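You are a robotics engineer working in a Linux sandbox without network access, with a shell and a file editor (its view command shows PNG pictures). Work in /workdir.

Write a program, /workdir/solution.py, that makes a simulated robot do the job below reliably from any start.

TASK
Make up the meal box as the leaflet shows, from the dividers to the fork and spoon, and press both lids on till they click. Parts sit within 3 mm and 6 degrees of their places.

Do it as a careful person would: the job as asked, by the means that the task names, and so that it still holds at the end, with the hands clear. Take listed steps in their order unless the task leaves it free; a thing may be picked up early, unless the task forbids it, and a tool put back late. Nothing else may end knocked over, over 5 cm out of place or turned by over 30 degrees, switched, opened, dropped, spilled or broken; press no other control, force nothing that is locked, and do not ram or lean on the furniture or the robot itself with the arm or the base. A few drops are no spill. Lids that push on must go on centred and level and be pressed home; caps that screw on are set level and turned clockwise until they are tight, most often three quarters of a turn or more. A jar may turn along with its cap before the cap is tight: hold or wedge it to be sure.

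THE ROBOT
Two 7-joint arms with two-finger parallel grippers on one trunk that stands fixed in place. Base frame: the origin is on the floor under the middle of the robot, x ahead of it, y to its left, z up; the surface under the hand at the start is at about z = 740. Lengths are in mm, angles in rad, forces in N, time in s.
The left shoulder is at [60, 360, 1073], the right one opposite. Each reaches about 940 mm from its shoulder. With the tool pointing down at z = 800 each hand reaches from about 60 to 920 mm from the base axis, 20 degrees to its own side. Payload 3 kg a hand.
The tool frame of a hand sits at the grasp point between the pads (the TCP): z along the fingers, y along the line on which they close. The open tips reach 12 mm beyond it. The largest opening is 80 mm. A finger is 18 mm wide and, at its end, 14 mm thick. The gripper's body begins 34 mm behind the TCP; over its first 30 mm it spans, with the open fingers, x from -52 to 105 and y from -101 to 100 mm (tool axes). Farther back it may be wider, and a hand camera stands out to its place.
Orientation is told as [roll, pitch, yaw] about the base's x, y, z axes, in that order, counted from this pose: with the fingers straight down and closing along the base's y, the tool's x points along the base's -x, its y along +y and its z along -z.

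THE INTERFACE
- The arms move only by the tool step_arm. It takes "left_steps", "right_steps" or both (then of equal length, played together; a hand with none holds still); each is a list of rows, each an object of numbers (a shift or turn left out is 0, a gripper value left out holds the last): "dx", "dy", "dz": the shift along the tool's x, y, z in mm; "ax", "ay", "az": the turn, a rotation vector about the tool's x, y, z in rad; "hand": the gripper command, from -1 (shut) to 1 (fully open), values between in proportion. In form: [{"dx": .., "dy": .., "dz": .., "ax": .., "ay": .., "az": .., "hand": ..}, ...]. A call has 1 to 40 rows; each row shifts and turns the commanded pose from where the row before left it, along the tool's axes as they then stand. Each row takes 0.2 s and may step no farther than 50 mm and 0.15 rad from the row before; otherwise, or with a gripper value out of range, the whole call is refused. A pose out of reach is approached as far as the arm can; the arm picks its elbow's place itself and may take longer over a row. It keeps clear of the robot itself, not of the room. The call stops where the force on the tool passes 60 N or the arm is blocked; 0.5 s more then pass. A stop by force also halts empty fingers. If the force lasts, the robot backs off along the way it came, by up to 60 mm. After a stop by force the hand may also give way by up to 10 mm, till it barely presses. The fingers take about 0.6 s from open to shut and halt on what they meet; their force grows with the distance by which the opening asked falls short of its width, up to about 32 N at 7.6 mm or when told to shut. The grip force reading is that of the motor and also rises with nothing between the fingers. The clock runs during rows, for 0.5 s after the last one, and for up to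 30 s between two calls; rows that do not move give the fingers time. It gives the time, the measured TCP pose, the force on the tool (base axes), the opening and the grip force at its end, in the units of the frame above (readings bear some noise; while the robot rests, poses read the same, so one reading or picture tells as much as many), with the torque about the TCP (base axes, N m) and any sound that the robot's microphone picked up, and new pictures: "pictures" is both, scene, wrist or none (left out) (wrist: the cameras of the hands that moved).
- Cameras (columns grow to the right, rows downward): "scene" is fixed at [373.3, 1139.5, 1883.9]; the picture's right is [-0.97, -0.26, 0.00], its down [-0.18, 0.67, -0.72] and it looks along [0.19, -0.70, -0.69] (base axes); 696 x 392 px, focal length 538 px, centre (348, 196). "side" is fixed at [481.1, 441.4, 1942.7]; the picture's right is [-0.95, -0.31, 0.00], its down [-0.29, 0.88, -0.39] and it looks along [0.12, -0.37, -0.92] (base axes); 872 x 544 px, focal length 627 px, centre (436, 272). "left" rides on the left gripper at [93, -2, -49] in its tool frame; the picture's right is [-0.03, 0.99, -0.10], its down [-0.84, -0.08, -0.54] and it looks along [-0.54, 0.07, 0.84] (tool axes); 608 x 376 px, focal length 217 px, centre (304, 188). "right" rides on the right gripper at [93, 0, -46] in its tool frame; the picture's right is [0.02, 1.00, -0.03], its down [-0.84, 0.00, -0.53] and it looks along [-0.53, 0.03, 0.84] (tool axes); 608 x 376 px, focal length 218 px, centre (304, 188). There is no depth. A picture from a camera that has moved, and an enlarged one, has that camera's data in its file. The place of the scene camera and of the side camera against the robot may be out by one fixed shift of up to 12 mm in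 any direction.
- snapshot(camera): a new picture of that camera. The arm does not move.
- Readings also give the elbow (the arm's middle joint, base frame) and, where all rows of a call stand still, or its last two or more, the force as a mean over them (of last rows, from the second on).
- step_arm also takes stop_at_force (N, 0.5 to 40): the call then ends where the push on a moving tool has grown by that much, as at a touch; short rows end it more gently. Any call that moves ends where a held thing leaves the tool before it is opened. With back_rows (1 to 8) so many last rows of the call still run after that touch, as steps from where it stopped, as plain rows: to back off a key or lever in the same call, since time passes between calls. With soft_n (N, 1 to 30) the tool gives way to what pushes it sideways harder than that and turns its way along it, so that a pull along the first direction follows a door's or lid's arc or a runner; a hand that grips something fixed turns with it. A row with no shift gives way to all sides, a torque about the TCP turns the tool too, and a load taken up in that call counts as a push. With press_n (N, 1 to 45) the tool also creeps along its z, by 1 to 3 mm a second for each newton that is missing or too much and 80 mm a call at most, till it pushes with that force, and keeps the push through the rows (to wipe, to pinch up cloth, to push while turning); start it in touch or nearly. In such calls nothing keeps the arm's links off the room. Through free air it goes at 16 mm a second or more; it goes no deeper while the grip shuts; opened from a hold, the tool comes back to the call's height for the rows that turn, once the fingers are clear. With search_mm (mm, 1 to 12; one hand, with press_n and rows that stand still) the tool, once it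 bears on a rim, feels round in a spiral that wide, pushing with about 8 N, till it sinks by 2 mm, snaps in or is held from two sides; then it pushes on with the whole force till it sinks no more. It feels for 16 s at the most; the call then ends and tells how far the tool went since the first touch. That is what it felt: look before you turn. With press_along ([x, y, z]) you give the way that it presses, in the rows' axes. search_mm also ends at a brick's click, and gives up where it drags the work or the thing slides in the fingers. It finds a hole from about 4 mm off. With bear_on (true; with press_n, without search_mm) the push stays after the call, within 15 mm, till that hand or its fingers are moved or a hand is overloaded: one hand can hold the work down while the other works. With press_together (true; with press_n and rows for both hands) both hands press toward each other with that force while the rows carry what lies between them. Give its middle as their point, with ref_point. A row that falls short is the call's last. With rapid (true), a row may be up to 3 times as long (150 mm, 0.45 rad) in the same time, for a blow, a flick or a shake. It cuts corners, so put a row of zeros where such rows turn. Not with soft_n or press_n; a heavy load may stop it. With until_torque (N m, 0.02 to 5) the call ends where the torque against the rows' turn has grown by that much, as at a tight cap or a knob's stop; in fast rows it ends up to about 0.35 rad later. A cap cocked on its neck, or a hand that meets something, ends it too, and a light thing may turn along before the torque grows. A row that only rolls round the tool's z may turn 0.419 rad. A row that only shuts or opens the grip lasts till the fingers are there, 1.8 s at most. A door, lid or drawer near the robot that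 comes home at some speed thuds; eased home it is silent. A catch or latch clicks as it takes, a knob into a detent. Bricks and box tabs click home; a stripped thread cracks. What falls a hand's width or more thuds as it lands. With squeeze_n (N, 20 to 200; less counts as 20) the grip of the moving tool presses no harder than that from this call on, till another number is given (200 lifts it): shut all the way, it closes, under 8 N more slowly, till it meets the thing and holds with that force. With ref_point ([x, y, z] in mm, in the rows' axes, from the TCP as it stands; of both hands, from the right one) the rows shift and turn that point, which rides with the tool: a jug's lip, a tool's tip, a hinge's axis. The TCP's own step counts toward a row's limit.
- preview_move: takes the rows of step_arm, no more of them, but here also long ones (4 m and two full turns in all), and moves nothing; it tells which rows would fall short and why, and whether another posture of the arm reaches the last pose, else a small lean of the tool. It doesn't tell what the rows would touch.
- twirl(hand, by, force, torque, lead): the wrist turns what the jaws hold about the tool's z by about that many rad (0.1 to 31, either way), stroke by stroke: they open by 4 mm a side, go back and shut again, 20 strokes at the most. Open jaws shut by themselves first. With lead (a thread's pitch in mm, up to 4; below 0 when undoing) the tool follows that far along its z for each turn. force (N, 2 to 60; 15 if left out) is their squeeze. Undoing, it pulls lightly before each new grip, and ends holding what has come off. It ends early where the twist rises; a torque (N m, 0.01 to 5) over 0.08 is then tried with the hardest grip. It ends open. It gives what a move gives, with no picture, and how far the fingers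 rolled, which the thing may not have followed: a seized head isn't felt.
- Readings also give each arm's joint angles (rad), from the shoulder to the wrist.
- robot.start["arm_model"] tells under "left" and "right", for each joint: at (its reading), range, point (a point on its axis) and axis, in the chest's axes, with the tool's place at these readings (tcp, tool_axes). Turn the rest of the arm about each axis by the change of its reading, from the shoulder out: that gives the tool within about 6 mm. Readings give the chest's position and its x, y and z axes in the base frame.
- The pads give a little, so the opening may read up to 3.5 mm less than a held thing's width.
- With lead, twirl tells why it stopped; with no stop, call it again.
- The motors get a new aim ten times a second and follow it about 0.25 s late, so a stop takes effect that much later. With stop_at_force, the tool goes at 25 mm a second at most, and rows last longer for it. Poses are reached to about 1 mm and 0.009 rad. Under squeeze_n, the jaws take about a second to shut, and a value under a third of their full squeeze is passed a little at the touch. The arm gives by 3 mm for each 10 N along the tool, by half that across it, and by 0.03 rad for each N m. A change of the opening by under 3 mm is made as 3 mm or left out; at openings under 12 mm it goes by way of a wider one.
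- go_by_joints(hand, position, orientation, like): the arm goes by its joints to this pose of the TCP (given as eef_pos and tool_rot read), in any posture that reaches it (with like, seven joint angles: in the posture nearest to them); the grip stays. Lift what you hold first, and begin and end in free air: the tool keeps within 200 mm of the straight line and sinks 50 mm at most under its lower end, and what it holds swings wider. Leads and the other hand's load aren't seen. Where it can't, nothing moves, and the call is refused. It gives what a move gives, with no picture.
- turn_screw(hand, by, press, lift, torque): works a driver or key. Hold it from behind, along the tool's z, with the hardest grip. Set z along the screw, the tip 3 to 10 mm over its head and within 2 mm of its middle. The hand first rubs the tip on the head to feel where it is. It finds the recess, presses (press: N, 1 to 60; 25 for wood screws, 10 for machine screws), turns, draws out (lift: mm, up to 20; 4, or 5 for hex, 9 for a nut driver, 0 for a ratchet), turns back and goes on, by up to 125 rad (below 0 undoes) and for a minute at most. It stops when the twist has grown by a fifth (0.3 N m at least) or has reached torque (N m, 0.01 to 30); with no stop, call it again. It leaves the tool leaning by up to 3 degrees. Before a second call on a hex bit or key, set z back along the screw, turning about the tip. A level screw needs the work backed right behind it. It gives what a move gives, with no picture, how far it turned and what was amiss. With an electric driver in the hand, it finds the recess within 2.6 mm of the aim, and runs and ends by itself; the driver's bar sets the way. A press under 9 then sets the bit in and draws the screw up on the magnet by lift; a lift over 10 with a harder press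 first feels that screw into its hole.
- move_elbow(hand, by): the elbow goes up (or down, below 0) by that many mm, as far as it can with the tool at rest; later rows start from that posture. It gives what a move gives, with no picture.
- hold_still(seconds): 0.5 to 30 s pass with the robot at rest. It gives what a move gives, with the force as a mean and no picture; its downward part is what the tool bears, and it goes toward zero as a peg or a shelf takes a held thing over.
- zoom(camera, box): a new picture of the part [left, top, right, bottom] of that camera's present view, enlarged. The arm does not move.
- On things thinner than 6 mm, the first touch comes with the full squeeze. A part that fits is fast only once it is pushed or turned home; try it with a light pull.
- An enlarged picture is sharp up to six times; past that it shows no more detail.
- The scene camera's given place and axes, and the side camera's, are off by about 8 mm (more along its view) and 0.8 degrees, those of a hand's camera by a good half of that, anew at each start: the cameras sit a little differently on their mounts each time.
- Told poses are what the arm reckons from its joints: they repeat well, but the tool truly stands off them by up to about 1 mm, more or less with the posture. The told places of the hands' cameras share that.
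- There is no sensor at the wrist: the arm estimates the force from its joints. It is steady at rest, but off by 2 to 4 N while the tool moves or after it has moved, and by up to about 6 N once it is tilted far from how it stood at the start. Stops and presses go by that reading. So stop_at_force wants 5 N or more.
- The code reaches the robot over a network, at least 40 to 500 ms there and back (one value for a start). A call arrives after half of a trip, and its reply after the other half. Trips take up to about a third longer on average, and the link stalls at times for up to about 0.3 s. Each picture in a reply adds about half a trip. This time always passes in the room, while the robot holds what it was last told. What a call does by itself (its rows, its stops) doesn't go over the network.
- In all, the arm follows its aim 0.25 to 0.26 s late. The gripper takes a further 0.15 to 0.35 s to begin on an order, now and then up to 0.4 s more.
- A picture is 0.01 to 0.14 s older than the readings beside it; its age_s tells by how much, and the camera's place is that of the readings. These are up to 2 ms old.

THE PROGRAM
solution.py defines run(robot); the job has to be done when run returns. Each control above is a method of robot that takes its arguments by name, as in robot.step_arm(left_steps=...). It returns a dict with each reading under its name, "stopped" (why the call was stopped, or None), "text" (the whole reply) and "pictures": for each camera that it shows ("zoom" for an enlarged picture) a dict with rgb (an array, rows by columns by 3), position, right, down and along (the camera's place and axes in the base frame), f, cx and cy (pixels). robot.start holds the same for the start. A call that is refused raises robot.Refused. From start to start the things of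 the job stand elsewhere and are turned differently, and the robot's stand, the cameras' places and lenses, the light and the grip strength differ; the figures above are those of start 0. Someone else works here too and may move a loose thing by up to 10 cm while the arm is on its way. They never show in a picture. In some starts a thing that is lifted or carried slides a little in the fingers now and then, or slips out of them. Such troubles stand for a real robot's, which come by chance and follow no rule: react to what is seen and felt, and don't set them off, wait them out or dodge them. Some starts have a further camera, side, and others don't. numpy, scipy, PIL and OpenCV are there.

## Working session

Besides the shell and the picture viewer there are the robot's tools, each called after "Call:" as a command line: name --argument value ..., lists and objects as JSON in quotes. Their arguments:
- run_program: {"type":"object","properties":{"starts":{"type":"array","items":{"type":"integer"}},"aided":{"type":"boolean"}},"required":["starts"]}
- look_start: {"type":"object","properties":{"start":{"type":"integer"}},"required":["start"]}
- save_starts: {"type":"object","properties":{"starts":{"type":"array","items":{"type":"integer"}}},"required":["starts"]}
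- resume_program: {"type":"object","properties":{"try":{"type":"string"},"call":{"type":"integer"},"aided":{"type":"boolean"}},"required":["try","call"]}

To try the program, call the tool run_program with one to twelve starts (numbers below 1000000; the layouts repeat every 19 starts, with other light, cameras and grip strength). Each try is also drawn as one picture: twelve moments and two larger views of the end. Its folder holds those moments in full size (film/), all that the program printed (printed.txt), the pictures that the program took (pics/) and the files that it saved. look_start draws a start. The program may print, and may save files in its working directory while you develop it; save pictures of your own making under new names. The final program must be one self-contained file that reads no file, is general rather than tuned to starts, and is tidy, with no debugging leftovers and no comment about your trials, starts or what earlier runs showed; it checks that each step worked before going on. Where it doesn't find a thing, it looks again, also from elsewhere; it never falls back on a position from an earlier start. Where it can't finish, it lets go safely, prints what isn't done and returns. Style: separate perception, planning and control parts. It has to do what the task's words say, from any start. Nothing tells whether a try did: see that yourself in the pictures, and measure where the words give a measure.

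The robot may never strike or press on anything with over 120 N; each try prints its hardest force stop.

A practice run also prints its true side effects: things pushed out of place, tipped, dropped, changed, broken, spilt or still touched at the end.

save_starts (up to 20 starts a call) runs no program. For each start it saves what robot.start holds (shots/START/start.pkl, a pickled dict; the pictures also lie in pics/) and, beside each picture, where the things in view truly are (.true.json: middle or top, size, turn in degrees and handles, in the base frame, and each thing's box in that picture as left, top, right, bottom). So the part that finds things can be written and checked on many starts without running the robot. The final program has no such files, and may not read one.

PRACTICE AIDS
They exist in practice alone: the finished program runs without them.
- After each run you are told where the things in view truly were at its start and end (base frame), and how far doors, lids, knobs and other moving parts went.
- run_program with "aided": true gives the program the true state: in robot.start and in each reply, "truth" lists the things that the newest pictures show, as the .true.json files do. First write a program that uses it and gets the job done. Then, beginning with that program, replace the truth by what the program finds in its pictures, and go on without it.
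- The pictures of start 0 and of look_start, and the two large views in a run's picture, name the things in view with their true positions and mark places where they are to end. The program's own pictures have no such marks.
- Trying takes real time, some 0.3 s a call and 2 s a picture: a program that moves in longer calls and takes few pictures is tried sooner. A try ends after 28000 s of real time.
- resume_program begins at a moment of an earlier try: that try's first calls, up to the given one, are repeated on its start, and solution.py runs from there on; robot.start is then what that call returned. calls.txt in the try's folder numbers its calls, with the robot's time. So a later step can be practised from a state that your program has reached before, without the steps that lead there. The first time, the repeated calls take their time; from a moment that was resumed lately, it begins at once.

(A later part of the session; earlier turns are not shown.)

```bash
cd /workdir && cat src/30_planning.py
```

```text
# ======================================================================================
# Planning: reach, clearance, grips, routes and viewpoints
# ======================================================================================

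@dataclass(eq=False)
class Reach:
    """What an arm can reach, from where its shoulder is; side is 1 for the left arm and -1 for the right."""
    shoulder: np.ndarray
    side: int

    def slack(self, poses):
        """The reserve of stretch (mm) or of wrist roll (a like measure) at these tool poses; below 0: none."""
        local = np.einsum("...ji,...j->...i", poses[..., :3, :3], self.shoulder - poses[..., :3, 3]) + WRIST * Z
        x, y, z = np.moveaxis(local, -1, 0)
        stretch = 714 - np.hypot(np.hypot(x, y) - 88, z)
        return np.minimum(stretch, 100 * (2.7 - np.abs(wrap(np.arctan2(y, x) + self.side * np.pi / 4))))

    def split(self, pose):
        """A tool pose as place, yaw (unwrapped within the wrist's range) and lean in the yawed frame."""
        lean = swing(-Z, pose[:3, 2])
        middle = bearing(pose[:3, 3] - self.shoulder) - self.side * np.pi / 4
        yaw = middle + wrap(bearing((turn(-lean) @ pose @ TOOL_DOWN)[:3, 0]) - middle)
        return np.r_[pose[:3, 3], yaw, apply(turn(-Z * yaw), lean)]

    def line(self, start, goal, stride=45.0):
        """Tool poses in even steps from start (left out) to goal."""
        a, b = self.split(start), self.split(goal)
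        count = int(np.ceil(max(norm((b - a)[:3]) / stride, norm((b - a)[3:]) / 0.13, 1)))
        return [tool_pose(*(a + (b - a) * t)[:6]) for t in np.arange(1, count + 1) / count]


def tool_pose(x, y, z, yaw=0.0, roll=0.0, pitch=0.0):
    return shift(x, y, z) @ turn(Z * yaw) @ turn((roll, pitch, 0)) @ TOOL_DOWN


@functools.lru_cache(maxsize=64)
def hand_skin(gap):
    return np.vstack([thing.skin for thing in hand_things(None, gap)])


def fingertips(tool, gap):
    return apply(tool, grid([0], (-(gap + FINGER_Y) / 2, (gap + FINGER_Y) / 2), [TIP]))


def clearance(world, points, apart_from=(), limit=10.0):
    """How near the points (base frame) come to the table and to the things on it, up to a limit."""
    least = min(limit, (points[:, 2] - world.ground(points)).min())
    low = points[points[:, 2] < world.table + 95 + limit]
    for thing in world.things:
        if not thing.holder and thing not in apart_from:
            local = apply(inv(thing.frame()), points if thing.kind is LEAFLET else low)
            least = min(least, thing.scale * thing.kind.body.distance(local, limit))
    return least


# ---- Grips ---------------------------------------------------------------------------

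@dataclass(eq=False)
class Grip:
    tool: np.ndarray            # the tool's pose in the thing's frame as the fingers close
    settled: np.ndarray         # the same once the thing has come to lie flat against the pads
    width: float
    cost: float

    @property
    def roll(self):
        return tilt(inv(self.tool) @ self.settled)


def from_above(poses):
    return poses[..., 2, 2] < -0.55


def pinches(scale, spots, yaws, pitches, rolls=(0.0,), flip=0.0):
    """Grips from above at spots (x, y, height of the fingertips, width, cost), for all these turns of the tool.

    A tool that leans along its closing line tips the thing as it shuts, so it is set to tip it about its foot.
    With flip, all this applies to the thing as it lies after that turn about its x.
    """
    found = []
    for (x, y, tips, width, cost), yaw, pitch, roll in itertools.product(spots, yaws, pitches, rolls):
        height = scale * tips + TIP * np.cos(pitch) + 7 * abs(np.sin(pitch)) + 14 * abs(np.sin(roll))
        foot = turn(-X * flip) @ shift(scale * x, scale * y, 4.5) @ turn(Z * yaw)
        tool = tool_pose(0, 0, height - 4.5, pitch=pitch)
        found.append(Grip(foot @ turn(X * roll) @ tool, foot @ tool, scale * width,
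                          cost + 8 * abs(pitch) + 20 * abs(roll) + 100 * roll ** 2))
    return found


def rib_grips(scale):
    """Grips on a pair of the long divider's ribs: these let the tool lean across it while a board's slot holds it."""
    found = []
    for x, side, way, lean in itertools.product((RIB_X, -RIB_X), (1, -1), (1, -1), np.arange(2, 8) / 10):
        y = side * (1.4 + (4.3 + 4.5 * np.cos(lean) + 8.2 * np.sin(lean)) / scale)
        found += pinches(scale, [(x, y, 10, 10, 4)], [way * np.pi / 2], [side * way * lean])
    return found


def both_ways(*values):
    return [0.0] + [sign * value for value in values for sign in (1, -1)]


@functools.lru_cache(maxsize=None)
def grips(kind, scale):
    """All the ways to hold a kind, cheapest first."""
    along, across, round_about = (0, np.pi), (np.pi / 2, -np.pi / 2), np.arange(24) * np.pi / 12
    if kind in (LONG, SHORT):
        spots = [(x, 0, tips, 2.8, abs(x) / 20 + extra) for tips, extra in ((12, 0), (15.5, 3))
                 for x in (both_ways(10, 50, 68) if kind is LONG else both_ways(14, 28))]
        found = pinches(scale, spots, along, both_ways(0.15, 0.3, 0.45, 0.6), both_ways(0.07, 0.14, 0.22, 0.3, 0.4))
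        for side in (1, -1):
            spots = [(x, -side * DIVIDER_Z / 2, -3.5 if kind is LONG else -2, DIVIDER_Z, abs(x) / 20)
                     for x in (both_ways(12, 50, 70) if kind is LONG else both_ways(25, 38))]
            found += pinches(scale, spots, along, both_ways(0.15, 0.3, 0.45), flip=side * np.pi / 2)
            ribs = [(x, -side * DIVIDER_Z / 2, 1, 10, 4) for x in (RIB_X, -RIB_X) if kind is LONG]
            found += pinches(scale, ribs, across, both_ways(*np.arange(1, 9) / 10), flip=side * np.pi / 2)
    elif kind in (RICE, STEW):
        spots = [(0, y, 30.5, 2 * TUB_X, abs(y) / 3) for y in both_ways(10, 20)]
        found = pinches(scale, spots, across, both_ways(0.12, 0.25))
    elif kind is POT:
        found = pinches(scale, [(0, 0, 16, 2 * POT_R, 0), (0, 0, 22, 2 * POT_R, 2)], round_about, both_ways(0.12, 0.25))
    elif kind is CAP:
        found = pinches(scale, [(0, 0, 3, 2 * CAP_R, 0), (0, 0, 5.5, 2 * CAP_R, 3)], round_about, both_ways(0.12, 0.25))
    elif kind in (FORK, SPOON):
        spots = [(x, 0, middle - 5.5 + less, width, cost + 1.5 * less) for less in (0, 2)
                 for x, middle, width, cost in ((6, 9.8, 7.5, 0), (-4, 9.7, 8.4, 1), (-14, 8.7, 9.4, 2),
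                                                (-30, 6.7, 11.3, 6), (-46, 5.5, 12.6, 8))]
        found = pinches(scale, spots, along, both_ways(0.15, 0.3, 0.45), both_ways(0.15))
        spots = [(x, 0, -middle - 4.5, width, cost) for x, middle, width, cost in
                 ((-58, 3.3, 13.3, 0), (-46, 4.6, 12.6, 1), (-30, 6.7, 11.3, 3), (10, 9.6, 7.5, 3))]
        found += pinches(scale, spots, along, both_ways(0.15, 0.3, 0.45), flip=np.pi)
    elif kind is LID:
        spots = [(x, 0, 39, 2 * HANDLE_Y, abs(x) / 2.5) for x in both_ways(8, 16)]
        found = pinches(scale, spots, along, both_ways(*np.arange(1, 9) / 10), both_ways(0.08, 0.16))
    else:
        sides = [(x, side * (BOX_Y - WALL / 2), 8, WALL, abs(x) / 20) for side in (1, -1) for x in both_ways(55)]
        ends = [(side * (BOX_X - WALL / 2), y, 8, WALL, abs(y) / 20) for side in (1, -1) for y in (8, 45, -45)]
        found = pinches(scale, sides, along, both_ways(0.2, 0.4)) + pinches(scale, ends, across, both_ways(0.2, 0.4))
    return sorted(found, key=lambda grip: grip.cost)


HOPELESS = 60.0     # the cost from which on a pose is of no use


def release_gap(width):
    return max(12.0, width + 4.5)


def backed_off(pose, distance):
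    return pose @ shift(z=-distance)


def likenesses(kind):
    """The turns after which a kind looks the same."""
    count = kind.folds or 24
    return [turn(Z * 2 * np.pi * k / count) for k in range(count)]


def strain(slack):
    """A cost that grows as an arm's reserve runs out."""
    return np.where(slack < 0, np.inf, 0.15 * np.maximum(20 - slack, 0))


def crowding(room):
    return 0.7 * max(6 - room, 0) + 3 * max(1.5 - room, 0)


def work_slack(reach, poses):
    """The arm's least reserve at work poses and on the way up from them."""
    return np.minimum.reduce([reach.slack(p) for p in (poses, raised(poses, 50), backed_off(poses, 35))])


@dataclass(eq=False)
class Pick:
    hand: str
    grip: Grip
    pose: np.ndarray
    opening: float
    cost: float


def picks(world, reaches, thing, spread=8.0):
    """The best ways to take hold of a thing where it lies, for each hand."""
    found = []
    choice = grips(thing.kind, thing.scale)
    if thing.kind is LONG and world.ground(thing.skin).min() > world.table:
        choice = choice + rib_grips(thing.scale)
    poses = thing.pose @ np.array([grip.tool for grip in choice])
    for hand, reach in reaches.items():
        costs = np.array([grip.cost for grip in choice]) + strain(work_slack(reach, poses))
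        costs[~from_above(poses)] = np.inf
        best = HOPELESS
        for index in np.argsort(costs, kind="stable")[:600]:
            if costs[index] > best + spread:
                break
            grip, pose = choice[index], poses[index]
            options = []
            for play, extra in ((12, 0), (6, 2)):
                opening = round(min(80, grip.width + play + 40 * grip.roll))
                room = min(clearance(world, apply(backed_off(pose, back), hand_skin(opening)), [thing]) for back in (0, 15))
                options.append((costs[index] + extra + crowding(room), room, opening))
                if room > 2:
                    break
            cost, room, opening = min(options)
            cost += sum(12 for tip in fingertips(pose, opening) for snag in world.snags
                        if norm((tip - snag)[:2]) < 20 and tip[2] < snag[2])
            if room > -1.5:
                found.append(Pick(hand, grip, pose, opening, cost))
                best = min(best, cost)
    return found


def placing(world, reach, thing, hold, width, goal):
    """The cheapest way to set a thing, with the tool at hold in its frame, down at goal: cost and the thing's pose."""
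    options = [(np.inf, goal)]
    for like in likenesses(thing.kind):
        pose = goal @ like @ hold
        cost = float(strain(work_slack(reach, pose)))
        if cost < min(cost for cost, _ in options) + 1 and from_above(pose):
            cost += crowding(clearance(world, apply(pose, hand_skin(round(width))), [thing]))
            options.append((cost + 0.2 * abs(reach.split(pose)[3]), goal @ like))
    return min(options, key=lambda option: option[0])


def hands_apart(change, gap, opening):
    """How near the hands come as one moves in to this change from the other's tool, and the other draws back."""
    poses = change, backed_off(change, 25), shift(z=25) @ change
    skin = np.vstack([apply(pose, hand_skin(round(opening))[::2]) for pose in poses])
    return min(part.kind.body.distance(apply(inv(part.pose), skin), 15) for part in hand_things(None, gap))


def plan_meeting(world, giver, taker, change):
    """Cost and pose for the giving tool, high between the arms, with the taking tool at this change from it."""
    wrist_to_wrist = apply(change, -WRIST * Z) + WRIST * Z
    facing = turn(swing(wrist_to_wrist / norm(wrist_to_wrist), taker.side * Y))
    place = at_height(shift(*((giver.shoulder + taker.shoulder) / 2 + 450 * X)), world.table + 270)
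    poses = np.array([place @ turn(Y * angle) @ facing for angle in np.arange(24) * np.pi / 12])
    costs = sum(strain(reach.slack(tools) - 90) + 4 * (1 - tools[:, :3, 2] @ (0.3, 0, -0.95)) + 0.5 * (1 + tools[:, 0, 0])
                for reach, tools in ((giver, poses), (taker, poses @ change)))
    return costs.min(), poses[costs.argmin()]


def plan_hand_over(world, giver, taker, thing, hold, width, goal):
    """How to pass a thing, held with the tool at hold in its frame, on its way to goal: cost, new grip, giver's pose."""
    best = HOPELESS, None, None
    for grip in grips(thing.kind, thing.scale):
        if grip.roll > 0.01 or not from_above(grip.tool) or grip.cost > best[0]:
            continue
        change = inv(hold) @ grip.tool
        room = hands_apart(change, width + 12, min(80, grip.width + 16))
        if room > 6:
            cost, pose = plan_meeting(world, giver, taker, change)
            cost += grip.cost + 15 - room
            if cost < best[0]:
                passing_back = np.inf if from_above(hold) else HOPELESS / 2
                cost += min(placing(world, taker, thing, grip.tool, grip.width, goal)[0], passing_back)
                best = min(best, (cost, grip, pose), key=lambda option: option[0])
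    return best


def plan_transfer(world, reaches, thing, goal):
    """The best pick from which the thing can be set down at goal, by the same hand if possible; or None."""
    options = sorted(picks(world, reaches, thing), key=lambda pick: pick.cost)
    best, best_cost, known = None, 1.5 * HOPELESS, {}
    for pick in options:
        if pick.cost > best_cost:
            break
        hold = pick.grip.settled
        key = pick.hand, tuple(hold[2].round(2) if not thing.kind.folds else hold.round(2).ravel())
        if key not in known:
            known[key] = placing(world, reaches[pick.hand], thing, hold, pick.grip.width, goal)[0]
        cost = pick.cost + known[key] + 0.2 * abs(reaches[pick.hand].split(pick.pose)[3])
        if cost < best_cost and known[key] < HOPELESS:
            best, best_cost = pick, cost
    if best or thing.kind not in (LONG, SHORT, FORK, SPOON):
        return best
    for pick in options[:16]:
        giver, taker = sorted(reaches.values(), key=lambda reach: reach is not reaches[pick.hand])
        cost, grip, _ = plan_hand_over(world, giver, taker, thing, pick.grip.settled, pick.grip.width, goal)
        if grip and pick.cost + cost < best_cost:
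            best, best_cost = pick, pick.cost + cost
    return best


def plan_station(world, reaches, seats, turning=True):
    """Where the box should stand so that each part (a key of seats) can be brought to its seat in it."""
    box = world.box
    free = world.top & (1 - world.boards)
    for thing in world.things:
        if thing is not box and not world.in_box(thing):
            corners = np.c_[world.cells(apply(thing.frame(), thing.kind.body.corners))[::-1]]
            cv2.fillConvexPoly(free, cv2.convexHull(corners.astype(np.int32)), 0)
    space = world.GRAIN * cv2.distanceTransform(free, cv2.DIST_L2, 5)
    rim = world.scale * np.vstack([border(BOX_X, BOX_Y, 0, 9), oblong(BOX_X, BOX_Y, 6, 0)])
    moves = grid(np.arange(-260, 61, 10), np.arange(-160, 161, 10), [0])
    stations, costs = [box.pose[None]], [[0.0]]
    for angle in np.arange(-18, 18) * np.pi / 18 if turning else [0.0]:
        pose = box.pose @ turn(Z * angle)
        room = space[world.cells(apply(pose, rim) + moves[:, None])].min(1)
        fits = room > 8
        stations.append(np.array([shift(*move) @ pose for move in moves[fits]]).reshape(-1, 4, 4))
        costs.append(2 + 0.3 * abs(angle) + 0.004 * norm(moves[fits], axis=1) + 0.25 * np.maximum(30 - room[fits], 0))
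    stations, costs = np.concatenate(stations), np.concatenate(costs)

    def effort(thing, seat):
        least = np.full(len(stations), 100.0)
        options = sorted(picks(world, reaches, thing), key=lambda pick: pick.cost)
        firsts = {pick.hand: pick for pick in reversed(options)}.values()
        plain = [grip for grip in grips(thing.kind, thing.scale) if from_above(grip.tool)][:24]
        likes = likenesses(thing.kind) if thing.kind.folds else [np.eye(4)]
        if not thing.kind.folds:
            options = [replace(pick, grip=grip) for pick in firsts for grip in plain if abs(grip.tool[0, 0]) > 0.99]
        elif options and not from_above(options[0].grip.tool):
            options = [replace(pick, hand=hand, grip=grip)
                       for grip in plain for pick in firsts for hand in reaches if hand != pick.hand]
        for pick, like in itertools.product(options[:40], likes):
            slack = work_slack(reaches[pick.hand], stations @ (seat @ like @ pick.grip.settled))
            least = np.minimum(least, pick.cost + strain(slack - 4))
        return least

    costs[1:] += effort(box, np.eye(4))[1:]
    for thing, seat in seats.items():
        costs += effort(thing, seat)
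    return stations[costs.argmin()]


# ---- Routes and viewpoints -----------------------------------------------------------

SAG = 16.0      # how far a load may slide down in the fingers unnoticed


def plan_route(world, reach, start, goal, gap, load=None):
    """Tool poses from start to goal that keep hand and load clear of the things, as low and direct as may be."""
    skin = hand_skin(round(gap))[::3]
    if load:
        skin = np.vstack([skin, load.skin, load.skin - SAG * start[2, :3]])
    wanted = min([10.0] + [clearance(world, apply(pose, skin)) - 0.5 for pose in (start, goal)])
    reserve = min(0.0, reach.slack(start), reach.slack(goal)) - 1
    a, b = reach.split(start), reach.split(goal)
    inward = (a + b) / 2
    inward[:2] += 0.2 * (reach.shoulder - inward[:3])[:2]
    best, best_room = None, -np.inf
    for rise in (0, 20, 50, 100):
        for vias in ([], [np.r_[a[:3], b[3:]]], [np.r_[b[:3], a[3:]]], [np.r_[inward[:3], a[3:]], np.r_[inward[:3], b[3:]]]):
            stops = [start] + [at_height(tool_pose(*v[:6]), max(a[2], b[2]) + rise) for v in [a] + vias + [b]] + [goal]
            for legs in ([start, goal], stops) if not rise and not vias else [stops]:
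                poses = [p for here, there in zip(legs, legs[1:]) for p in reach.line(here, there, 15)]
                room = min(0.0, reach.slack(np.array(poses)).min() - reserve) * 10
                room += min(clearance(world, apply(pose, skin)) for pose in poses)
                if room >= wanted:
                    return legs[1:]
                if room > best_room:
                    best, best_room = legs[1:], room
    return best


def sight_share(world, eye, thing):
    """The share of a lying thing's upper half that nothing hides from the eye."""
    points = thing.skin[thing.skin[:, 2] >= thing.middle[2]][::7]
    hidden = np.zeros(len(points), bool)
    for other in world.things:
        if other is not thing and not other.holder and norm(other.middle - thing.middle) < other.radius + thing.radius + 50:
            to_other = inv(other.frame())
            hidden |= (other.kind.opaque or other.kind.body).hides(apply(to_other, eye), apply(to_other, points), -1.0)
    return 1 - hidden.mean()


def plan_viewpoints(world, reach, mount, thing, yaw):
    """Two tool poses, near this yaw, from which the hand's camera sees a thing (and the box it is in) from two sides."""
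    subject = world.box if world.in_box(thing) else thing
    height = max(165.0, 1.7 * subject.radius)
    options = []
    for change, ahead, aside, lean in itertools.product(both_ways(0.7, 1.4, 2.1, 2.8), (0.4, 0.7),
                                                        both_ways(0.3, 0.6, 0.9), (0, 0.3)):
        heading = turn(Z * (yaw + change))
        eye = subject.middle + height * apply(heading, (-ahead, aside, 1))
        outward = (eye - reach.shoulder) * (1, 1, 0)
        pose = turn(lean * np.cross(outward, Z) / norm(outward)) @ heading @ TOOL_DOWN
        pose = shift(*(eye - (pose @ mount.pose)[:3, 3])) @ pose
        x, y, z = apply(inv(pose @ mount.pose), subject.middle)
        if reach.slack(pose) > 0 and abs(x) < 0.8 * z and -0.5 * z < y < 0.15 * z:
            if clearance(world, apply(pose, hand_skin(80)[::9]), limit=25) > 20:
                cost = 0.5 * abs(reach.split(pose)[3] - yaw) + ahead + 0.3 * abs(aside) + 2 * lean
                sight = apply(inv(thing.pose), eye)
                options.append((cost + 5 * (1 - sight_share(world, eye, thing)), pose, np.arctan2(sight[1], sight[2]), eye))

    def merit(pair):
        (cost_a, _, side_a, eye_a), (cost_b, _, side_b, eye_b) = pair
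        spread = norm(eye_a - eye_b) / height
        if thing.kind in (LONG, SHORT, FORK, SPOON, LID):
            spread = abs(wrap(side_a - side_b))
        return 6 * min(spread, 1.0) - cost_a - cost_b

    options = sorted(options, key=lambda option: option[0])[:70]
    return [option[1] for option in max(itertools.combinations(options, 2), key=merit, default=())]


def plan_watch(world, reach, mount, worker, tool, target):
    """A pose from which the idle hand's camera sees, from the side, what the working hand holds; or None."""
    arm_line = np.linspace(tool[:3, 3] - WRIST * tool[:3, 2], worker.shoulder, 12)[:, :2]
    busy = apply(tool, hand_skin(80)[::25])
    best, best_cost = None, np.inf
    for heading, distance in itertools.product(np.arange(24) * np.pi / 12, (340, 400)):
        sight = apply(turn(Z * heading), X)
        pose = aimed_pose(mount, target, distance, heading, 0.6)
        own = apply(pose, hand_skin(80)[::25])
        own_line = np.linspace(pose[:3, 3] - WRIST * pose[:3, 2], reach.shoulder, 12)[:, :2]
        apart = min(cdist(own[:, :2], busy[:, :2]).min() - 60, cdist(np.vstack([own[:, :2], own_line]), arm_line).min() - 190)
        cost = distance / 300 + 3 * abs(abs(sight @ tool[:3, 0]) - 0.65)
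        if cost < best_cost and apart > 0 and reach.slack(pose) > 5 and norm(own_line[0] - own_line[-1]) > 280:
            if clearance(world, own, limit=30) > 25:
                best, best_cost = pose, cost
    return best


def aimed_pose(mount, target, distance, heading, steepness):
    """The tool pose that has the camera look at a target from this distance and direction."""
    sight = apply(turn(Z * heading) @ turn(Y * steepness), X)
    pose = tool_pose(0, 0, 0, heading, pitch=steepness - 1.1)
    return shift(*(target - distance * sight - (pose @ mount.pose)[:3, 3])) @ pose


def plan_round(world, reach, mount, target, sights, lowest):
    """Tool poses that look at a target from several distances and headings, each as steeply as the arm can."""
    poses = []
    for distance, heading in sights:
        for share, steepness in itertools.product((1, 0.7, 0.4, 0.1), (1.25, 1.1, 0.95, 0.8)):
            pose = aimed_pose(mount, target, distance, bearing(target - reach.shoulder) + share * heading, steepness)
            if (reach.slack(pose) > 0 and pose[2, 3] > world.table + lowest
                    and clearance(world, apply(pose, hand_skin(80)), limit=30) > 25):
                poses.append(pose)
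                break
    return poses


def plan_calibration(world, reach, mount):
    return plan_round(world, reach, mount, world.box.middle, ((250, -reach.side), (320, 0), (250, reach.side)), 120)


def plan_overlook(world, reach, mount, point):
    target = np.r_[point[:2], world.table + 20]
    return plan_round(world, reach, mount, target, ((260, -1.8 * reach.side), (260, 0), (260, 1.4 * reach.side)), 120)


def with_finger_room(world, thing, width, goal):
    """The goal of a held thing, shifted sideways just enough for the fingers to fit in beside it."""
    skin = apply(inv(thing.pose), hand_skin(round(release_gap(width))))
    walls = [other for other in world.things if other.kind in (BOX, LONG)]
    others = [other for other in world.things if other not in walls]
    options = [goal @ shift(y=y) for y in both_ways(*np.arange(0.25, 12, 0.25))]
    return max(options, key=lambda pose: min(-0.5, clearance(world, apply(pose, skin), others)))


def plan_poke(world, reach, thing, point, now):
    """Cost and tool pose, turned as little as may be from now, for setting the shut fingertips on a point."""
    best_cost, best = np.inf, None
    for change, pitch in itertools.product(np.arange(-12, 12) * np.pi / 12, both_ways(0.15, 0.3, 0.45)):
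        pose = backed_off(tool_pose(*point, reach.split(now)[3] + change, pitch=pitch), TIP)
        cost = strain(work_slack(reach, pose)) + 10 * abs(pitch) + 0.3 * abs(change)
        if cost < best_cost:
            cost += crowding(clearance(world, apply(raised(pose, -3), hand_skin(0)), [thing]))
            if cost < best_cost:
                best_cost, best = cost, pose
    return best_cost, best


RUN_UP = 2.3    # how far from a thing a push on it begins


def plan_push(world, reach, thing, way):
    """Cost, and tool pose with finger gap, for having a fingertip touch the neck of a fork or spoon, to push it along way."""
    best_cost, best = np.inf, None
    side = -np.sign(way @ thing.pose[:3, 1])
    faces = [(0, 1, FINGER_X), (0, 0, FINGER_Y)] + [(gap, 0, offset) for gap in (42, 56)
                                                    for offset in (-gap / 2, gap / 2 + FINGER_Y)]
    for (gap, quarter, offset), half, pitch in itertools.product(faces, (0, np.pi), both_ways(0.15, 0.3)):
        if quarter and pitch:
            continue
        tips = tool_pose(4 * thing.scale, side * (NECK_Y * thing.scale + offset), 3 + 7 * abs(pitch),
                         half + quarter * np.pi / 2, pitch=pitch)
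        pose = levelled(thing.pose) @ backed_off(tips, TIP)
        skin = apply(pose, hand_skin(gap))
        room = min(clearance(world, skin + move, [thing]) for move in (way, -RUN_UP * way / norm(way)))
        cost = strain(work_slack(reach, pose)) + crowding(room) + 10 * abs(pitch) + 0.2 * abs(reach.split(pose)[3])
        if room > 0.3 and cost + gap / 100 < best_cost:
            best_cost, best = cost + gap / 100, (pose, gap)
    return best_cost, best
```

```bash
cd /workdir && cat src/20_perception.py
```

```text
# ======================================================================================
# Perception: things, pictures, and fitting the one to the other
# ======================================================================================

@dataclass(eq=False)
class Thing:
    kind: Kind
    pose: np.ndarray                    # in the base frame, or in the tool frame of its holder
    scale: float = 1.0
    holder: str = None
    lost: bool = False                  # whether it has left this pose and has to be searched for

    def frame(self, tools=None):
        """Takes nominal shape points to the base frame."""
        parent = tools[self.holder] if self.holder else np.eye(4)
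        return parent @ self.pose @ np.diag([self.scale] * 3 + [1.0])

    @property
    def middle(self):
        return apply(self.pose, self.scale * (self.kind.body.low + self.kind.body.high) / 2)

    @property
    def radius(self):
        return self.scale * norm(self.kind.body.high - self.kind.body.low) / 2

    @property
    def skin(self):
        return apply(self.pose, self.scale * self.kind.body.skin)


def hand_things(hand, gap):
    fingers = [Thing(FINGER, turn(Z * angle) @ shift(y=gap / 2), holder=hand) for angle in (0, np.pi)]
    return fingers + [Thing(PALM, np.eye(4), holder=hand)]


@dataclass(eq=False)
class Mount:
    """Where a hand's camera sits in its tool frame: as told, and the error found by calibration."""
    told: np.ndarray
    error: np.ndarray = field(default_factory=lambda: np.zeros(6))

    @property
    def pose(self):
        return self.told @ nudge(self.error)


@dataclass(eq=False)
class View:
    """A picture from a hand's camera, with the state of both hands when it was taken."""
    rgb: np.ndarray
    focal: float
    centre: np.ndarray
    hand: str
    mount: Mount
    tools: dict
    gaps: dict

    @property
    def camera(self):
        return self.tools[self.hand] @ self.mount.pose

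    @property
    def hands(self):
        return [thing for hand, gap in self.gaps.items() for thing in hand_things(hand, gap)]

    @property
    def fingers(self):
        return hand_things(self.hand, self.gaps[self.hand])[:2]

    def pixels(self, points):
        """Where points given in the camera's frame fall in the picture."""
        return self.centre + self.focal * points[:, :2] / points[:, 2:]

    def shows(self, pixels, margin=5):
        return ((pixels > margin) & (pixels < np.array(self.rgb.shape[1::-1]) - 1 - margin)).all(1)

    def uncovered(self, things):
        """A mask of the pixels that neither the hands nor these things cover."""
        mask = np.ones(self.rgb.shape[:2], np.uint8)
        for thing in self.hands + list(things):
            to_camera = inv(self.camera) @ thing.frame(self.tools)
            for piece in (thing.kind.opaque or thing.kind.body).pieces:
                corners = in_front(apply(to_camera, piece))
                if len(corners) and not (thing.kind is PALM and thing.holder == self.hand and piece[:, 0].min() > 0):
                    cv2.fillConvexPoly(mask, cv2.convexHull(self.pixels(corners).astype(np.int32)), 0)
        return cv2.erode(mask, np.ones((5, 5), np.uint8))


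def in_front(corners, depth=8.0):
    """The part of a convex piece that lies before the camera."""
    front, back = corners[corners[:, 2] >= depth], corners[corners[:, 2] < depth]
    if not len(front) or not len(back):
        return front
    t = (front[:, None, 2:] - depth) / (front[:, None, 2:] - back[None, :, 2:])
    return np.vstack([front, (front[:, None] * (1 - t) + back[None] * t).reshape(-1, 3)])


# ---- Colours and the first search ----------------------------------------------------

def colour_maps(view):
    """How much each pixel has each colour, judged against the table as the picture shows it."""
    logs = np.log(cv2.GaussianBlur(view.rgb.astype(np.float32), (0, 0), 0.6) + 8)
    sample = logs[::4, ::4].reshape(-1, 3)
    sample = sample[sample[:, 2] >= np.percentile(sample[:, 2], 60)]
    logs -= np.median(sample, axis=0)
    light, u, v = logs.mean(2), logs[..., 0] - logs[..., 1], logs[..., 1] - logs[..., 2]
    grey = ramp(np.abs(u + v), 0.32, 0.16)
    detail = np.abs(light - cv2.GaussianBlur(light, (0, 0), 2))
    rough = cv2.medianBlur(cv2.blur(detail, (3, 3)), 5)
    return {
        "red": ramp(u - v, 0.25, 0.5) * ramp(u, 0.35, 0.55) * ramp(logs[..., 0], -1.5, -1.1),
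        "orange": ramp(u + v, 0.55, 0.8) * ramp(v, 0.15, 0.3) * ramp(u, 0.25, 0.38),
        "green": ramp(v - u, 0.35, 0.65) * ramp(-u, 0.05, 0.2),
        "dark": ramp(-light, 0.4, 0.8) * ramp(u + v, 0.35, 0.2) * ramp(-u, 0.3, 0.15),
        "sauce": ramp(-light, 0.8, 1.4) * ramp(-logs[..., 0], 0.7, 1.1),
        "rice": grey * ramp(light, -0.6, -0.3) * (ramp(light, -0.1, 0.3) + ramp(rough, 0.012, 0.035)) / 2,
        "stew": ramp(u + v, 0.2, 0.4) * ramp(u, -0.1, 0.05) * ramp(rough, 0.025, 0.06),
        "print": ramp(-light, -0.1, 0.8),
        "light": np.clip(light, -1.5, 0.3),
        "board": ramp(u + v, 0.12, 0.25),
    }


def level_map(views, images, masks, corner, shape, grain):
    """The mean of the views' images on a level grid, and how well each cell is seen."""
    total, seen = np.zeros((2, *shape), np.float32)
    for view, image, mask in zip(views, images, masks):
        lens = np.array([[view.focal, 0, view.centre[0]], [0, view.focal, view.centre[1]], [0, 0, 1]])
        mapping = lens @ inv(view.camera)[:3] @ np.c_[np.r_[Y * grain, 0], np.r_[X * grain, 0], np.r_[corner, 1]]
        depth = np.add.outer(mapping[2, 1] * np.arange(shape[0], dtype=np.float32),
                             mapping[2, 0] * np.arange(shape[1], dtype=np.float32) + mapping[2, 2])
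        value, weight = (cv2.warpPerspective(layer, mapping, shape[::-1], flags=cv2.WARP_INVERSE_MAP | cv2.INTER_LINEAR)
                         for layer in (image, mask))
        weight = weight * (depth > 30) / (1 + (depth / 400) ** 2)
        total += weight * value
        seen += weight
    return total / np.maximum(seen, 1e-6), seen


def spot(kind, scale, views, window, feet, known=(), count=3):
    """Likely places of a kind, best first. Window: x and y ranges; feet: the range of its foot's height."""
    pattern, grain = kind.pattern, kind.pattern.grain
    probes = np.vstack([pattern.on, pattern.off]) * scale
    weights = np.r_[np.full(len(pattern.on), 1 / len(pattern.on)), np.full(len(pattern.off), -1 / len(pattern.off))]
    span = norm(probes[:, :2], axis=1).max()
    yaws = np.arange(0, 2 * np.pi / kind.folds, 1.5 * grain / span) if kind.folds else [0.0]
    heights = np.concatenate([apply(face, probes)[:, 2] for face in kind.faces])
    pad = 2 * span + 20
    corner = np.array([window[0][0] - pad, window[1][0] - pad, feet[0] + heights.min() - grain])
    size = (np.array([window[0][1] + pad, window[1][1] + pad, feet[1] + heights.max() + 3 * grain]) - corner) / grain
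    size = tuple(int(n) for n in size)
    images, masks = [colour_maps(view)[pattern.colour] for view in views], [view.uncovered(known) for view in views]
    levels = [level_map(views, images, masks, corner + Z * grain * k, size[:2], grain) for k in range(size[2])]
    volume = np.stack([(mean * seen + 0.05) / (seen + 0.15) for mean, seen in levels], -1)
    strides = np.array([size[1] * size[2], size[2], 1])
    edge = int(pad / grain)
    found = []
    for face in kind.faces:
        anchor = apply(face, probes[0])
        low, high = ((np.array(feet) + anchor[2] - corner[2]) / grain).round().astype(int)
        cells = np.argwhere(volume[edge:-edge, edge:-edge, low:high + 1] > 0.35) + (edge, edge, low)
        if not len(cells):
            continue
        turns = [turn(Z * yaw) @ shift(*-anchor) @ face for yaw in yaws]
        offsets = [(apply(pose, probes) / grain).round().astype(int) @ strides for pose in turns]
        scores = np.array([volume.ravel()[(cells @ strides)[:, None] + offset] @ weights for offset in offsets])
        for cell in np.argsort(-scores.max(0))[:400]:
            best = scores[:, cell].argmax()
            found.append((scores[best, cell], Thing(kind, shift(*(corner + grain * cells[cell])) @ turns[best], scale)))
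    places = []
    for score, thing in sorted(found, key=lambda entry: -entry[0]):
        if len(places) < count and all(norm(thing.middle - other.middle) > 25 for _, other in places):
            places.append((score, thing))
    return places


# ---- Outlines and their fit ----------------------------------------------------------

# For each tone: what is added to red, green and blue before taking their logarithms, and its measure from these.
TONES = {"dark": (100, lambda r, g, b: -0.67 * (r + g + b)),
         "light": (10, lambda r, g, b: 0.33 * (r + g + b)),
         "shade": (10, lambda r, g, b: -0.5 * (r + g)),
         "red": (10, lambda r, g, b: np.maximum(r - g, 0)),
         "orange": (10, lambda r, g, b: np.maximum(np.minimum(1.5 * (r - g), g - b), 0.2)),
         "green": (10, lambda r, g, b: np.maximum(g - np.maximum(r, b), -0.03)),
         "white": (10, lambda r, g, b: 0.5 * g + 0.8 * b),
         "yellow": (10, lambda r, g, b: 0.2 * r + 1.1 * g - 0.8 * b),
         "any": (10, lambda r, g, b: 0.3 * g + b - 0.4 * r)}
# The things before which an outline of a tone does not stand out.
CAMOUFLAGE = {"dark": (POT, LID, FINGER), "red": (LONG, SHORT), "orange": (STEW,), "green": (FORK, SPOON)}


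def silhouette(view, pieces, overlap, spacing=5.0):
    """Points along the outline of convex pieces (camera frame), and its outward normals in the picture."""
    starts, ends, first = [], [], [0]
    for corners in filter(len, map(in_front, pieces)):
        ring = corners[cv2.convexHull(view.pixels(corners).astype(np.float32), returnPoints=False)[:, 0]]
        starts.append(ring)
        ends.append(np.roll(ring, -1, axis=0))
        first.append(first[-1] + len(ring))
    if not starts:
        return np.zeros((0, 3)), np.zeros((0, 2))
    a, b = np.vstack(starts), np.vstack(ends)
    sides = view.pixels(b) - view.pixels(a)
    lengths = norm(sides, axis=1) + 1e-9
    normals = sides[:, ::-1] * (1, -1) / lengths[:, None]
    run = np.r_[0, np.cumsum(lengths)]
    stations = np.arange(spacing / 2, run[-1], spacing)
    side = np.searchsorted(run, stations) - 1
    t = (stations - run[side]) / lengths[side]
    t = (t * a[side, 2] / (t * a[side, 2] + (1 - t) * b[side, 2]))[:, None]
    points = a[side] * (1 - t) + b[side] * t
    keep = view.shows(view.pixels(points))
    points, side = points[keep], side[keep]
    beside = view.pixels(points) + normals[side] * (-0.01 if overlap else 1.5)
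    outside = np.maximum.reduceat(beside @ normals.T - (view.pixels(a) * normals).sum(1), first[:-1], axis=1) > 0
    keep = ~outside.any(1) if overlap else outside.all(1)
    return points[keep], normals[side[keep]]


def unhidden(view, points, tone, others):
    """Which outline points (camera frame) are neither hidden by another thing nor camouflaged."""
    clear = np.ones(len(points), bool)
    rays = points / norm(points, axis=1, keepdims=True)
    camera = view.camera
    for other in others:
        to_other = inv(other.frame(view.tools)) @ camera
        body = other.kind.opaque or other.kind.body
        middle = apply(inv(to_other), (body.low + body.high) / 2)
        near = clear & (middle @ middle - (rays @ middle) ** 2 < (other.radius + 2) ** 2)
        if near.any():
            ends = points[near] + rays[near] * (300 if other.kind in CAMOUFLAGE.get(tone, ()) else -3)
            clear[near] = ~body.hides(to_other[:3, 3], apply(to_other, ends), 0.8)
    return clear


def find_edges(view, pixels, normals, tone, reach):
    """How far along each normal the tone falls off, and by how much."""
    steps = np.arange(-reach - 3, reach + 4.0)
    profile = 0.0
    for aside in (-1.5, 0, 1.5):
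        at = pixels[:, None] + steps[:, None] * normals[:, None] + aside * (normals[:, ::-1] * (-1, 1))[:, None]
        profile = profile + cv2.remap(view.rgb, at.astype(np.float32), None, cv2.INTER_LINEAR,
                                      borderMode=cv2.BORDER_REPLICATE) / 3
    offset, measure = TONES[tone]
    level = measure(*np.moveaxis(np.log(profile + offset), -1, 0))
    drop = (level[:, 1:-5] + level[:, 2:-4] - level[:, 4:-2] - level[:, 5:-1]) / 2
    if tone == "any":
        drop = np.minimum(np.abs(drop), 0.2 + 0.1 * np.abs(drop))
    rows = np.arange(len(pixels))
    best = np.argmax(drop * np.exp(-0.5 * (steps[3:-3] / reach) ** 2), axis=1)
    window = profile[rows[:, None], best[:, None] + np.arange(7)]
    slope = np.maximum((np.diff(window, axis=1) * (window[:, 5] - window[:, 1])[:, None]).sum(2), 0) ** 2 + 1e-9
    return steps[3:-3][best] + slope @ (np.arange(6) - 2.5) / slope.sum(1), drop[rows, best]


@dataclass
class Match:
    """A thing's visible outline in one view, against the edges found near it."""
    points: np.ndarray
    normals: np.ndarray
    offsets: np.ndarray
    weights: np.ndarray
    hits: np.ndarray


def match(view, thing, others, reach, drift=np.zeros(3)):
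    """Looks for the thing's edges up to reach mm from where they should be."""
    to_camera = shift(*drift) @ inv(view.camera) @ thing.frame(view.tools)
    hands = [h for h in view.hands if h.holder != view.hand or FINGER is h.kind is not thing.kind]
    others = [other for other in others if other is not thing] + hands
    found = [(np.zeros((0, 3)), np.zeros((0, 2)), np.zeros(0), np.zeros(0), np.zeros(0, bool))]
    for outline in thing.kind.outlines:
        points, normals = silhouette(view, [apply(to_camera, piece) for piece in outline.pieces], outline.overlap)
        clear = unhidden(view, points, outline.tone, others)
        if clear.sum() < 3:
            continue
        points, normals = points[clear], normals[clear]
        per_mm = view.focal / np.median(points[:, 2])
        span = int(np.clip(reach * per_mm, 2, 90))
        offsets, drop = find_edges(view, view.pixels(points), normals, outline.tone, span)
        weights = ramp(drop, 0.06, 0.26) / (1 + (offsets / (0.25 * span + 0.2)) ** 2) ** 2 / (1 + 0.4 * span) ** 2
        found.append((points, normals, offsets, weights, (drop > 0.07) & (np.abs(offsets) < max(1.0, 0.6 * per_mm))))
    return Match(*map(np.concatenate, zip(*found)))


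def fit(leeways, views, others, reaches, mounts=(), sizing=False):
    """Moves things until their outlines lie on the edges in the views.

    leeways gives each thing's expected error: shifts and turns along its axes, or its holder's. The errors of
    the given camera mounts (for which the fingers serve as well) and the things' size can be fitted along with them.
    Returns, for each thing, a row (outline points on an edge, outline points in sight) for each view.
    """
    spreads = {**leeways, **{view: [0.25] * 3 for view in views}, **{m: [3, 3, 8, 0.006, 0.006, 0.006] for m in mounts},
               "size": [0.05 if sizing else 1e-6]}
    limits = np.cumsum([0] + [len(spread) for spread in spreads.values()])
    slots = {key: np.arange(a, b) for key, a, b in zip(spreads, limits, limits[1:])}
    stiffness = 1 / np.concatenate(list(spreads.values())) ** 2
    state = np.zeros(limits[-1])
    for mount in mounts:
        state[slots[mount]] = mount.error
    begun = {thing: (thing.pose, thing.scale) for thing in leeways}
    pivots = {t: np.eye(4) if t.holder else shift(*(t.middle - t.pose[:3, 3])) @ t.pose for t in leeways}
    tally = {thing: np.zeros((len(views), 2)) for thing in leeways}
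    for reach in reaches:
        normal, pull = np.diag(stiffness), -stiffness * state
        for index, view in enumerate(views):
            fingers = view.fingers if view.mount in mounts else []
            for thing in list(leeways) + fingers:
                found = match(view, thing, others, reach, state[slots[view]] * (thing.holder != view.hand))
                points, depth = found.points, found.points[:, 2:]
                slope = view.focal / depth * np.c_[found.normals, -(found.normals * points[:, :2] / depth).sum(1)]
                columns = {view: slope} if thing.holder != view.hand else {}
                if view.mount in mounts:
                    columns[view.mount] = -np.c_[slope, np.cross(points, slope)]
                if thing in leeways:
                    tally[thing][index] = found.hits.sum(), len(points)
                    origin = (inv(view.camera) @ thing.frame(view.tools))[:3, 3]
                    columns["size"] = ((points - origin) * slope).sum(1, keepdims=True)
                    to_pivot = inv(view.tools.get(thing.holder, np.eye(4)) @ pivots[thing]) @ view.camera
                    levers, slope = apply(to_pivot, points) - state[slots[thing][:3]], slope @ to_pivot[:3, :3].T
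                    columns[thing] = np.c_[slope, np.cross(levers, slope)]
                used, rows = np.concatenate([slots[key] for key in columns]), np.hstack(list(columns.values()))
                normal[np.ix_(used, used)] += rows.T @ (found.weights[:, None] * rows)
                pull[used] += rows.T @ (found.weights * found.offsets)
        state += np.linalg.solve(normal, pull)
        for thing, (pose, scale) in begun.items():
            thing.pose = pivots[thing] @ nudge(state[slots[thing]]) @ inv(pivots[thing]) @ pose
            thing.scale = scale * (1 + state[-1])
        for mount in mounts:
            mount.error = state[slots[mount]]
    return tally


def quality(tally):
    """The share of an outline that lies on edges; low where little of it is in sight."""
    hits, seen = np.reshape(tally, (-1, 2)).sum(0)
    return hits / (seen + 5)


# ---- What is known of the table ------------------------------------------------------

COARSE = (7, 5, 4, 3, 2, 1.5, 1, 0.7)           # how far from an outline its edges are sought, round by round
FINE = (3, 2, 1.5, 1, 0.7, 0.7)


def leeway(thing):
    """How far the thing's pose may be off: shifts and turns."""
    if thing.holder:
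        return 5, 0.1, 5, 0.02, 0.15, 0.02
    if thing.kind is BOX:
        return 10, 10, 1e-3, 1e-6, 1e-6, 0.2
    return 10, 10, 10, 0.015 if thing.kind in (LONG, SHORT, LID) else 0.2, 0.2, 0.2


def refine(thing, views, others, reaches=COARSE):
    return fit({thing: leeway(thing)}, views, others, reaches)[thing]


def refine_from(thing, poses, views, others, enough=0.75):
    """Fits the thing from several first guesses, keeps the best fit and returns its quality."""
    best, best_pose = -1.0, None
    for pose in poses:
        thing.pose = pose
        merit = quality(refine(thing, views, others))
        if merit > best + 0.02:
            best, best_pose = merit, thing.pose
        if best > enough:
            break
    thing.pose = best_pose
    return best


def align_on_fingers(mount, views):
    """Finds roughly where a camera sits, from its views of its own hand's pads."""
    trials = []
    for guess in grid((0, 4, -4), [0], (0, 9, -9)):
        mount.error = np.r_[guess, 0, 0, 0]
        fit({}, views, [], (8, 5, 3, 3, 2, 1.5, 1), [mount])
        trials.append((sum(match(view, finger, [], 0.7).hits.sum() for view in views for finger in view.fingers), mount.error))
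    mount.error = max(trials, key=lambda trial: trial[0])[1]


def tilted_guesses(thing):
    """The thing's pose, and the same as if it lay on a board's edge."""
    angle = min(0.25, 12 / thing.radius)
    axes = [sign * thing.pose[:3, k] for k in (1, 0) if leeway(thing)[3 + k] > 0.1 for sign in (1, -1)]
    return [thing.pose] + [about(thing.middle, turn(axis * angle)) @ thing.pose for axis in axes]


def beyond_edge(brightness):
    """The cells of a map that lie beyond the table's near edge: the straight line where it gets bright."""
    rows, columns = np.indices(brightness.shape)
    rise = np.clip(np.roll(brightness, -2, axis=0) - np.roll(brightness, 2, axis=0), -0.15, 0.15)
    rise[:2] = rise[-2:] = 0
    best, top = -np.inf, None
    for slope in np.arange(-0.6, 0.6, 0.005):
        line = np.round(rows + slope * columns).astype(int) + columns.max()
        votes = np.bincount(line.ravel(), rise.ravel())
        if votes.max() > best:
            best, top = votes.max(), np.uint8(line > votes.argmax())
    return top


class World:
    """The things on the table, the table's height, and maps of the table top and of the boards on it."""
    WINDOW = ((420, 1060), (-720, 760))
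    GRAIN = 2.5

    def __init__(self, table):
        self.table = table
        self.things = []
        self.snags = []                 # where fingertips met something that was not seen
        self.box = self.scale = None
        self.top = self.boards = np.zeros([int((high - low) / self.GRAIN) for low, high in self.WINDOW], np.uint8)

    def find_box(self, views, feet):
        """Finds the box, and with it the table's height and the set's size; the ring tells its way round."""
        best = 0.4
        guesses = [spot(BOX, scale, views, self.WINDOW, feet, count=1) for scale in (0.94, 1.0, 1.06)]
        for (_, guess), quarter in itertools.product(sum(guesses, []), range(4)):
            box = replace(guess, pose=guess.pose @ turn(Z * quarter * np.pi / 2))
            tally = fit({box: (20, 20, 20, 1e-6, 1e-6, 0.3)}, views, [], (20, 16, 12, 9) + COARSE, sizing=True)
            if quality(tally[box]) > best:
                best, self.box, self.things = quality(tally[box]), box, [box]
                self.table, self.scale = box.pose[2, 3], box.scale
        return self.box

    def calibrate(self, views, mounts):
        """Finds the cameras' true places on the hands, from views of the box and of the fingers."""
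        fit({self.box: (20, 20, 20, 1e-6, 1e-6, 0.3)}, views, self.things, (5, 4) + FINE, mounts, sizing=True)
        self.table, self.scale = self.box.pose[2, 3], self.box.scale

    def find_leaflet(self, views):
        places = spot(LEAFLET, 1.0, views, ((950, 1350), (-600, 600)), (self.table, self.table), self.things, count=1)
        self.things += [leaflet for score, leaflet in places if score > 0.35]

    def identify(self, kind, views, window=WINDOW, apart_from=(), highest=20):
        """The thing of this kind that fits the views best, not counting those known; None if none fits."""
        known = [thing for thing in self.things if thing not in apart_from]
        best, best_merit = None, 0.85
        for score, thing in spot(kind, self.scale, views, window, (self.table - 1, self.table + highest), known):
            if score + 1 > best_merit + 0.1:
                merit = score + refine_from(thing, tilted_guesses(thing), views, known)
                if merit > best_merit:
                    best, best_merit = thing, merit
        return best

    def map_ground(self, views):
        ((x0, _), (y0, _)), shape = self.WINDOW, self.top.shape
        masks = [view.uncovered(self.things) for view in views]

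        def from_above(colour, height):
            images = [colour_maps(view)[colour] for view in views]
            mean, seen = level_map(views, images, masks, (x0, y0, self.table + height), shape, self.GRAIN)
            total, weight = (cv2.GaussianBlur(layer, (0, 0), 0.8) + 0.01 * cv2.GaussianBlur(layer, (0, 0), 5)
                             for layer in (mean * seen, seen))
            return total / (weight + 1e-7)

        self.top = beyond_edge(from_above("light", 0))
        self.boards = np.zeros(shape, np.uint8)
        wood = cv2.morphologyEx(np.uint8(from_above("board", BOARD_Z) > 0.5) & self.top, cv2.MORPH_OPEN, np.ones((3, 3)))
        for patch in cv2.findContours(wood, cv2.RETR_EXTERNAL, cv2.CHAIN_APPROX_SIMPLE)[0]:
            if cv2.contourArea(patch) * self.GRAIN ** 2 > 10000:
                cv2.fillConvexPoly(self.boards, cv2.convexHull(patch), 1)

    def cells(self, points):
        """Indices into the maps for points of the base frame."""
        return tuple(np.clip(np.round((points[..., k] - low) / self.GRAIN), 0, (high - low) // self.GRAIN - 1).astype(int)
                     for k, (low, high) in enumerate(self.WINDOW))

    def ground(self, points):
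        return self.table + BOARD_Z * self.boards[self.cells(points)]

    def in_box(self, thing):
        x, y, _ = apply(inv(self.box.frame()), thing.middle)
        return thing is not self.box and not thing.holder and abs(x) < BOX_X and abs(y) < BOX_Y

    def move_box(self, pose, contents=None):
        """Gives the box a new pose; what is in it goes along."""
        change = pose @ inv(self.box.pose)
        for thing in [*(filter(self.in_box, self.things) if contents is None else contents), self.box]:
            thing.pose = change @ thing.pose

    def track_box(self, views):
        """Fits the box, which slides easily, to views of it; returns whether they bear it out."""
        trial, others = replace(self.box), [thing for thing in self.things if thing is not self.box]
        guesses = [trial.pose @ shift(x, y) for x, y in itertools.product((0, 8, -8), repeat=2)]
        found = refine_from(trial, guesses, views, others) > 0.45
        if found:
            self.move_box(trial.pose)
        return found

    def refind(self, thing, views, window):
        """Looks for a thing anew in a window; returns whether it was found."""
        if thing is self.box:
            return self.refind_box(views, window)
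        found = self.identify(thing.kind, views, window, [other for other in self.things if other.lost], highest=50)
        if found:
            thing.pose = found.pose
        return bool(found)

    def refind_box(self, views, window):
        """Looks for the box anew, by its own look or by that of a part in it."""
        before, contents = self.box.pose, list(filter(self.in_box, self.things))
        guesses = [[guess.pose @ turn(Z * quarter * np.pi / 2) for quarter in range(4)]
                   for _, guess in spot(BOX, self.scale, views, window, (self.table, self.table), count=1)]
        for part in (part for part in contents if part.kind in (LONG, RICE, STEW)):
            found = self.identify(part.kind, views, window, contents + [self.box])
            if found:
                guesses.append([found.pose @ turn(Z * angle) @ inv(part.pose) @ before for angle in (0, np.pi)])
        for turns in guesses:
            self.move_box(at_height(levelled(max(turns, key=lambda pose: pose[:3, 0] @ before[:3, 0])), self.table), contents)
            if self.track_box(views):
                return True
        self.move_box(before, contents)
        return False

    def measure(self, thing, views):
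        """Fits a lying thing to close views; returns whether each of them bears it out."""
        if thing is self.box:
            return self.track_box(views)
        before = thing.pose
        aside = [before @ shift(y=y) for y in (5, -5)]
        merit = refine_from(thing, tilted_guesses(thing) + aside, views, self.things)
        if thing.kind in (FORK, SPOON):
            over = about(thing.middle, turn(thing.pose[:3, 0] * np.pi)) @ thing.pose
            merit = refine_from(thing, [thing.pose, over], views, self.things, enough=1)
        tally = refine(thing, views, self.things, FINE[-2:])
        if not views or merit < 0.4 or min(map(quality, tally)) < 0.25:
            thing.pose = before
            return False
        return True

    def measure_load(self, thing, views):
        """Fits a held thing, which may have slid in the fingers; returns whether the views bear it out."""
        before = thing.pose
        slides = [shift(x, 0, z) @ turn(Y * pitch) @ before for x, z, pitch in
                  sorted(itertools.product((0, 8, -8), (0, 6), (0, 0.15, -0.15, 0.35, -0.35)), key=np.count_nonzero)]
        if refine_from(thing, slides, views, self.things, enough=0.6) < 0.3:
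            thing.pose = before
            return False
        return True

    def match_up(self, thing, base, views):
        """Fits a held thing together with the box and with what it is to go on, so that their errors cancel."""
        before = self.box.pose
        leeways = {thing: leeway(thing), base: (2, 2, 0.3, 0.005, 0.005, 0.02), self.box: leeway(self.box)}
        fit(leeways, views, self.things, (5, 4) + FINE)
        found, self.box.pose = {key: key.pose for key in (base, self.box)}, before
        self.move_box(found[self.box])
        base.pose = found[base]

    def missing(self, view, target):
        """The loose things round a target, itself included, that the view should show and does not."""
        gone = []
        for thing in self.things:
            loose = thing.kind.outlines and not thing.holder and not self.in_box(thing)
            if loose and norm(thing.middle - target.middle) < 130 + thing.radius:
                trial, others = replace(thing), [other for other in self.things if other is not thing]
                tally = refine(trial, [view], others, FINE[1:] if thing is target else COARSE)
                if tally[0, 1] > 20 and quality(tally) < (0.3 if thing is target else 0.2):
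                    gone.append(thing)
        return gone
```

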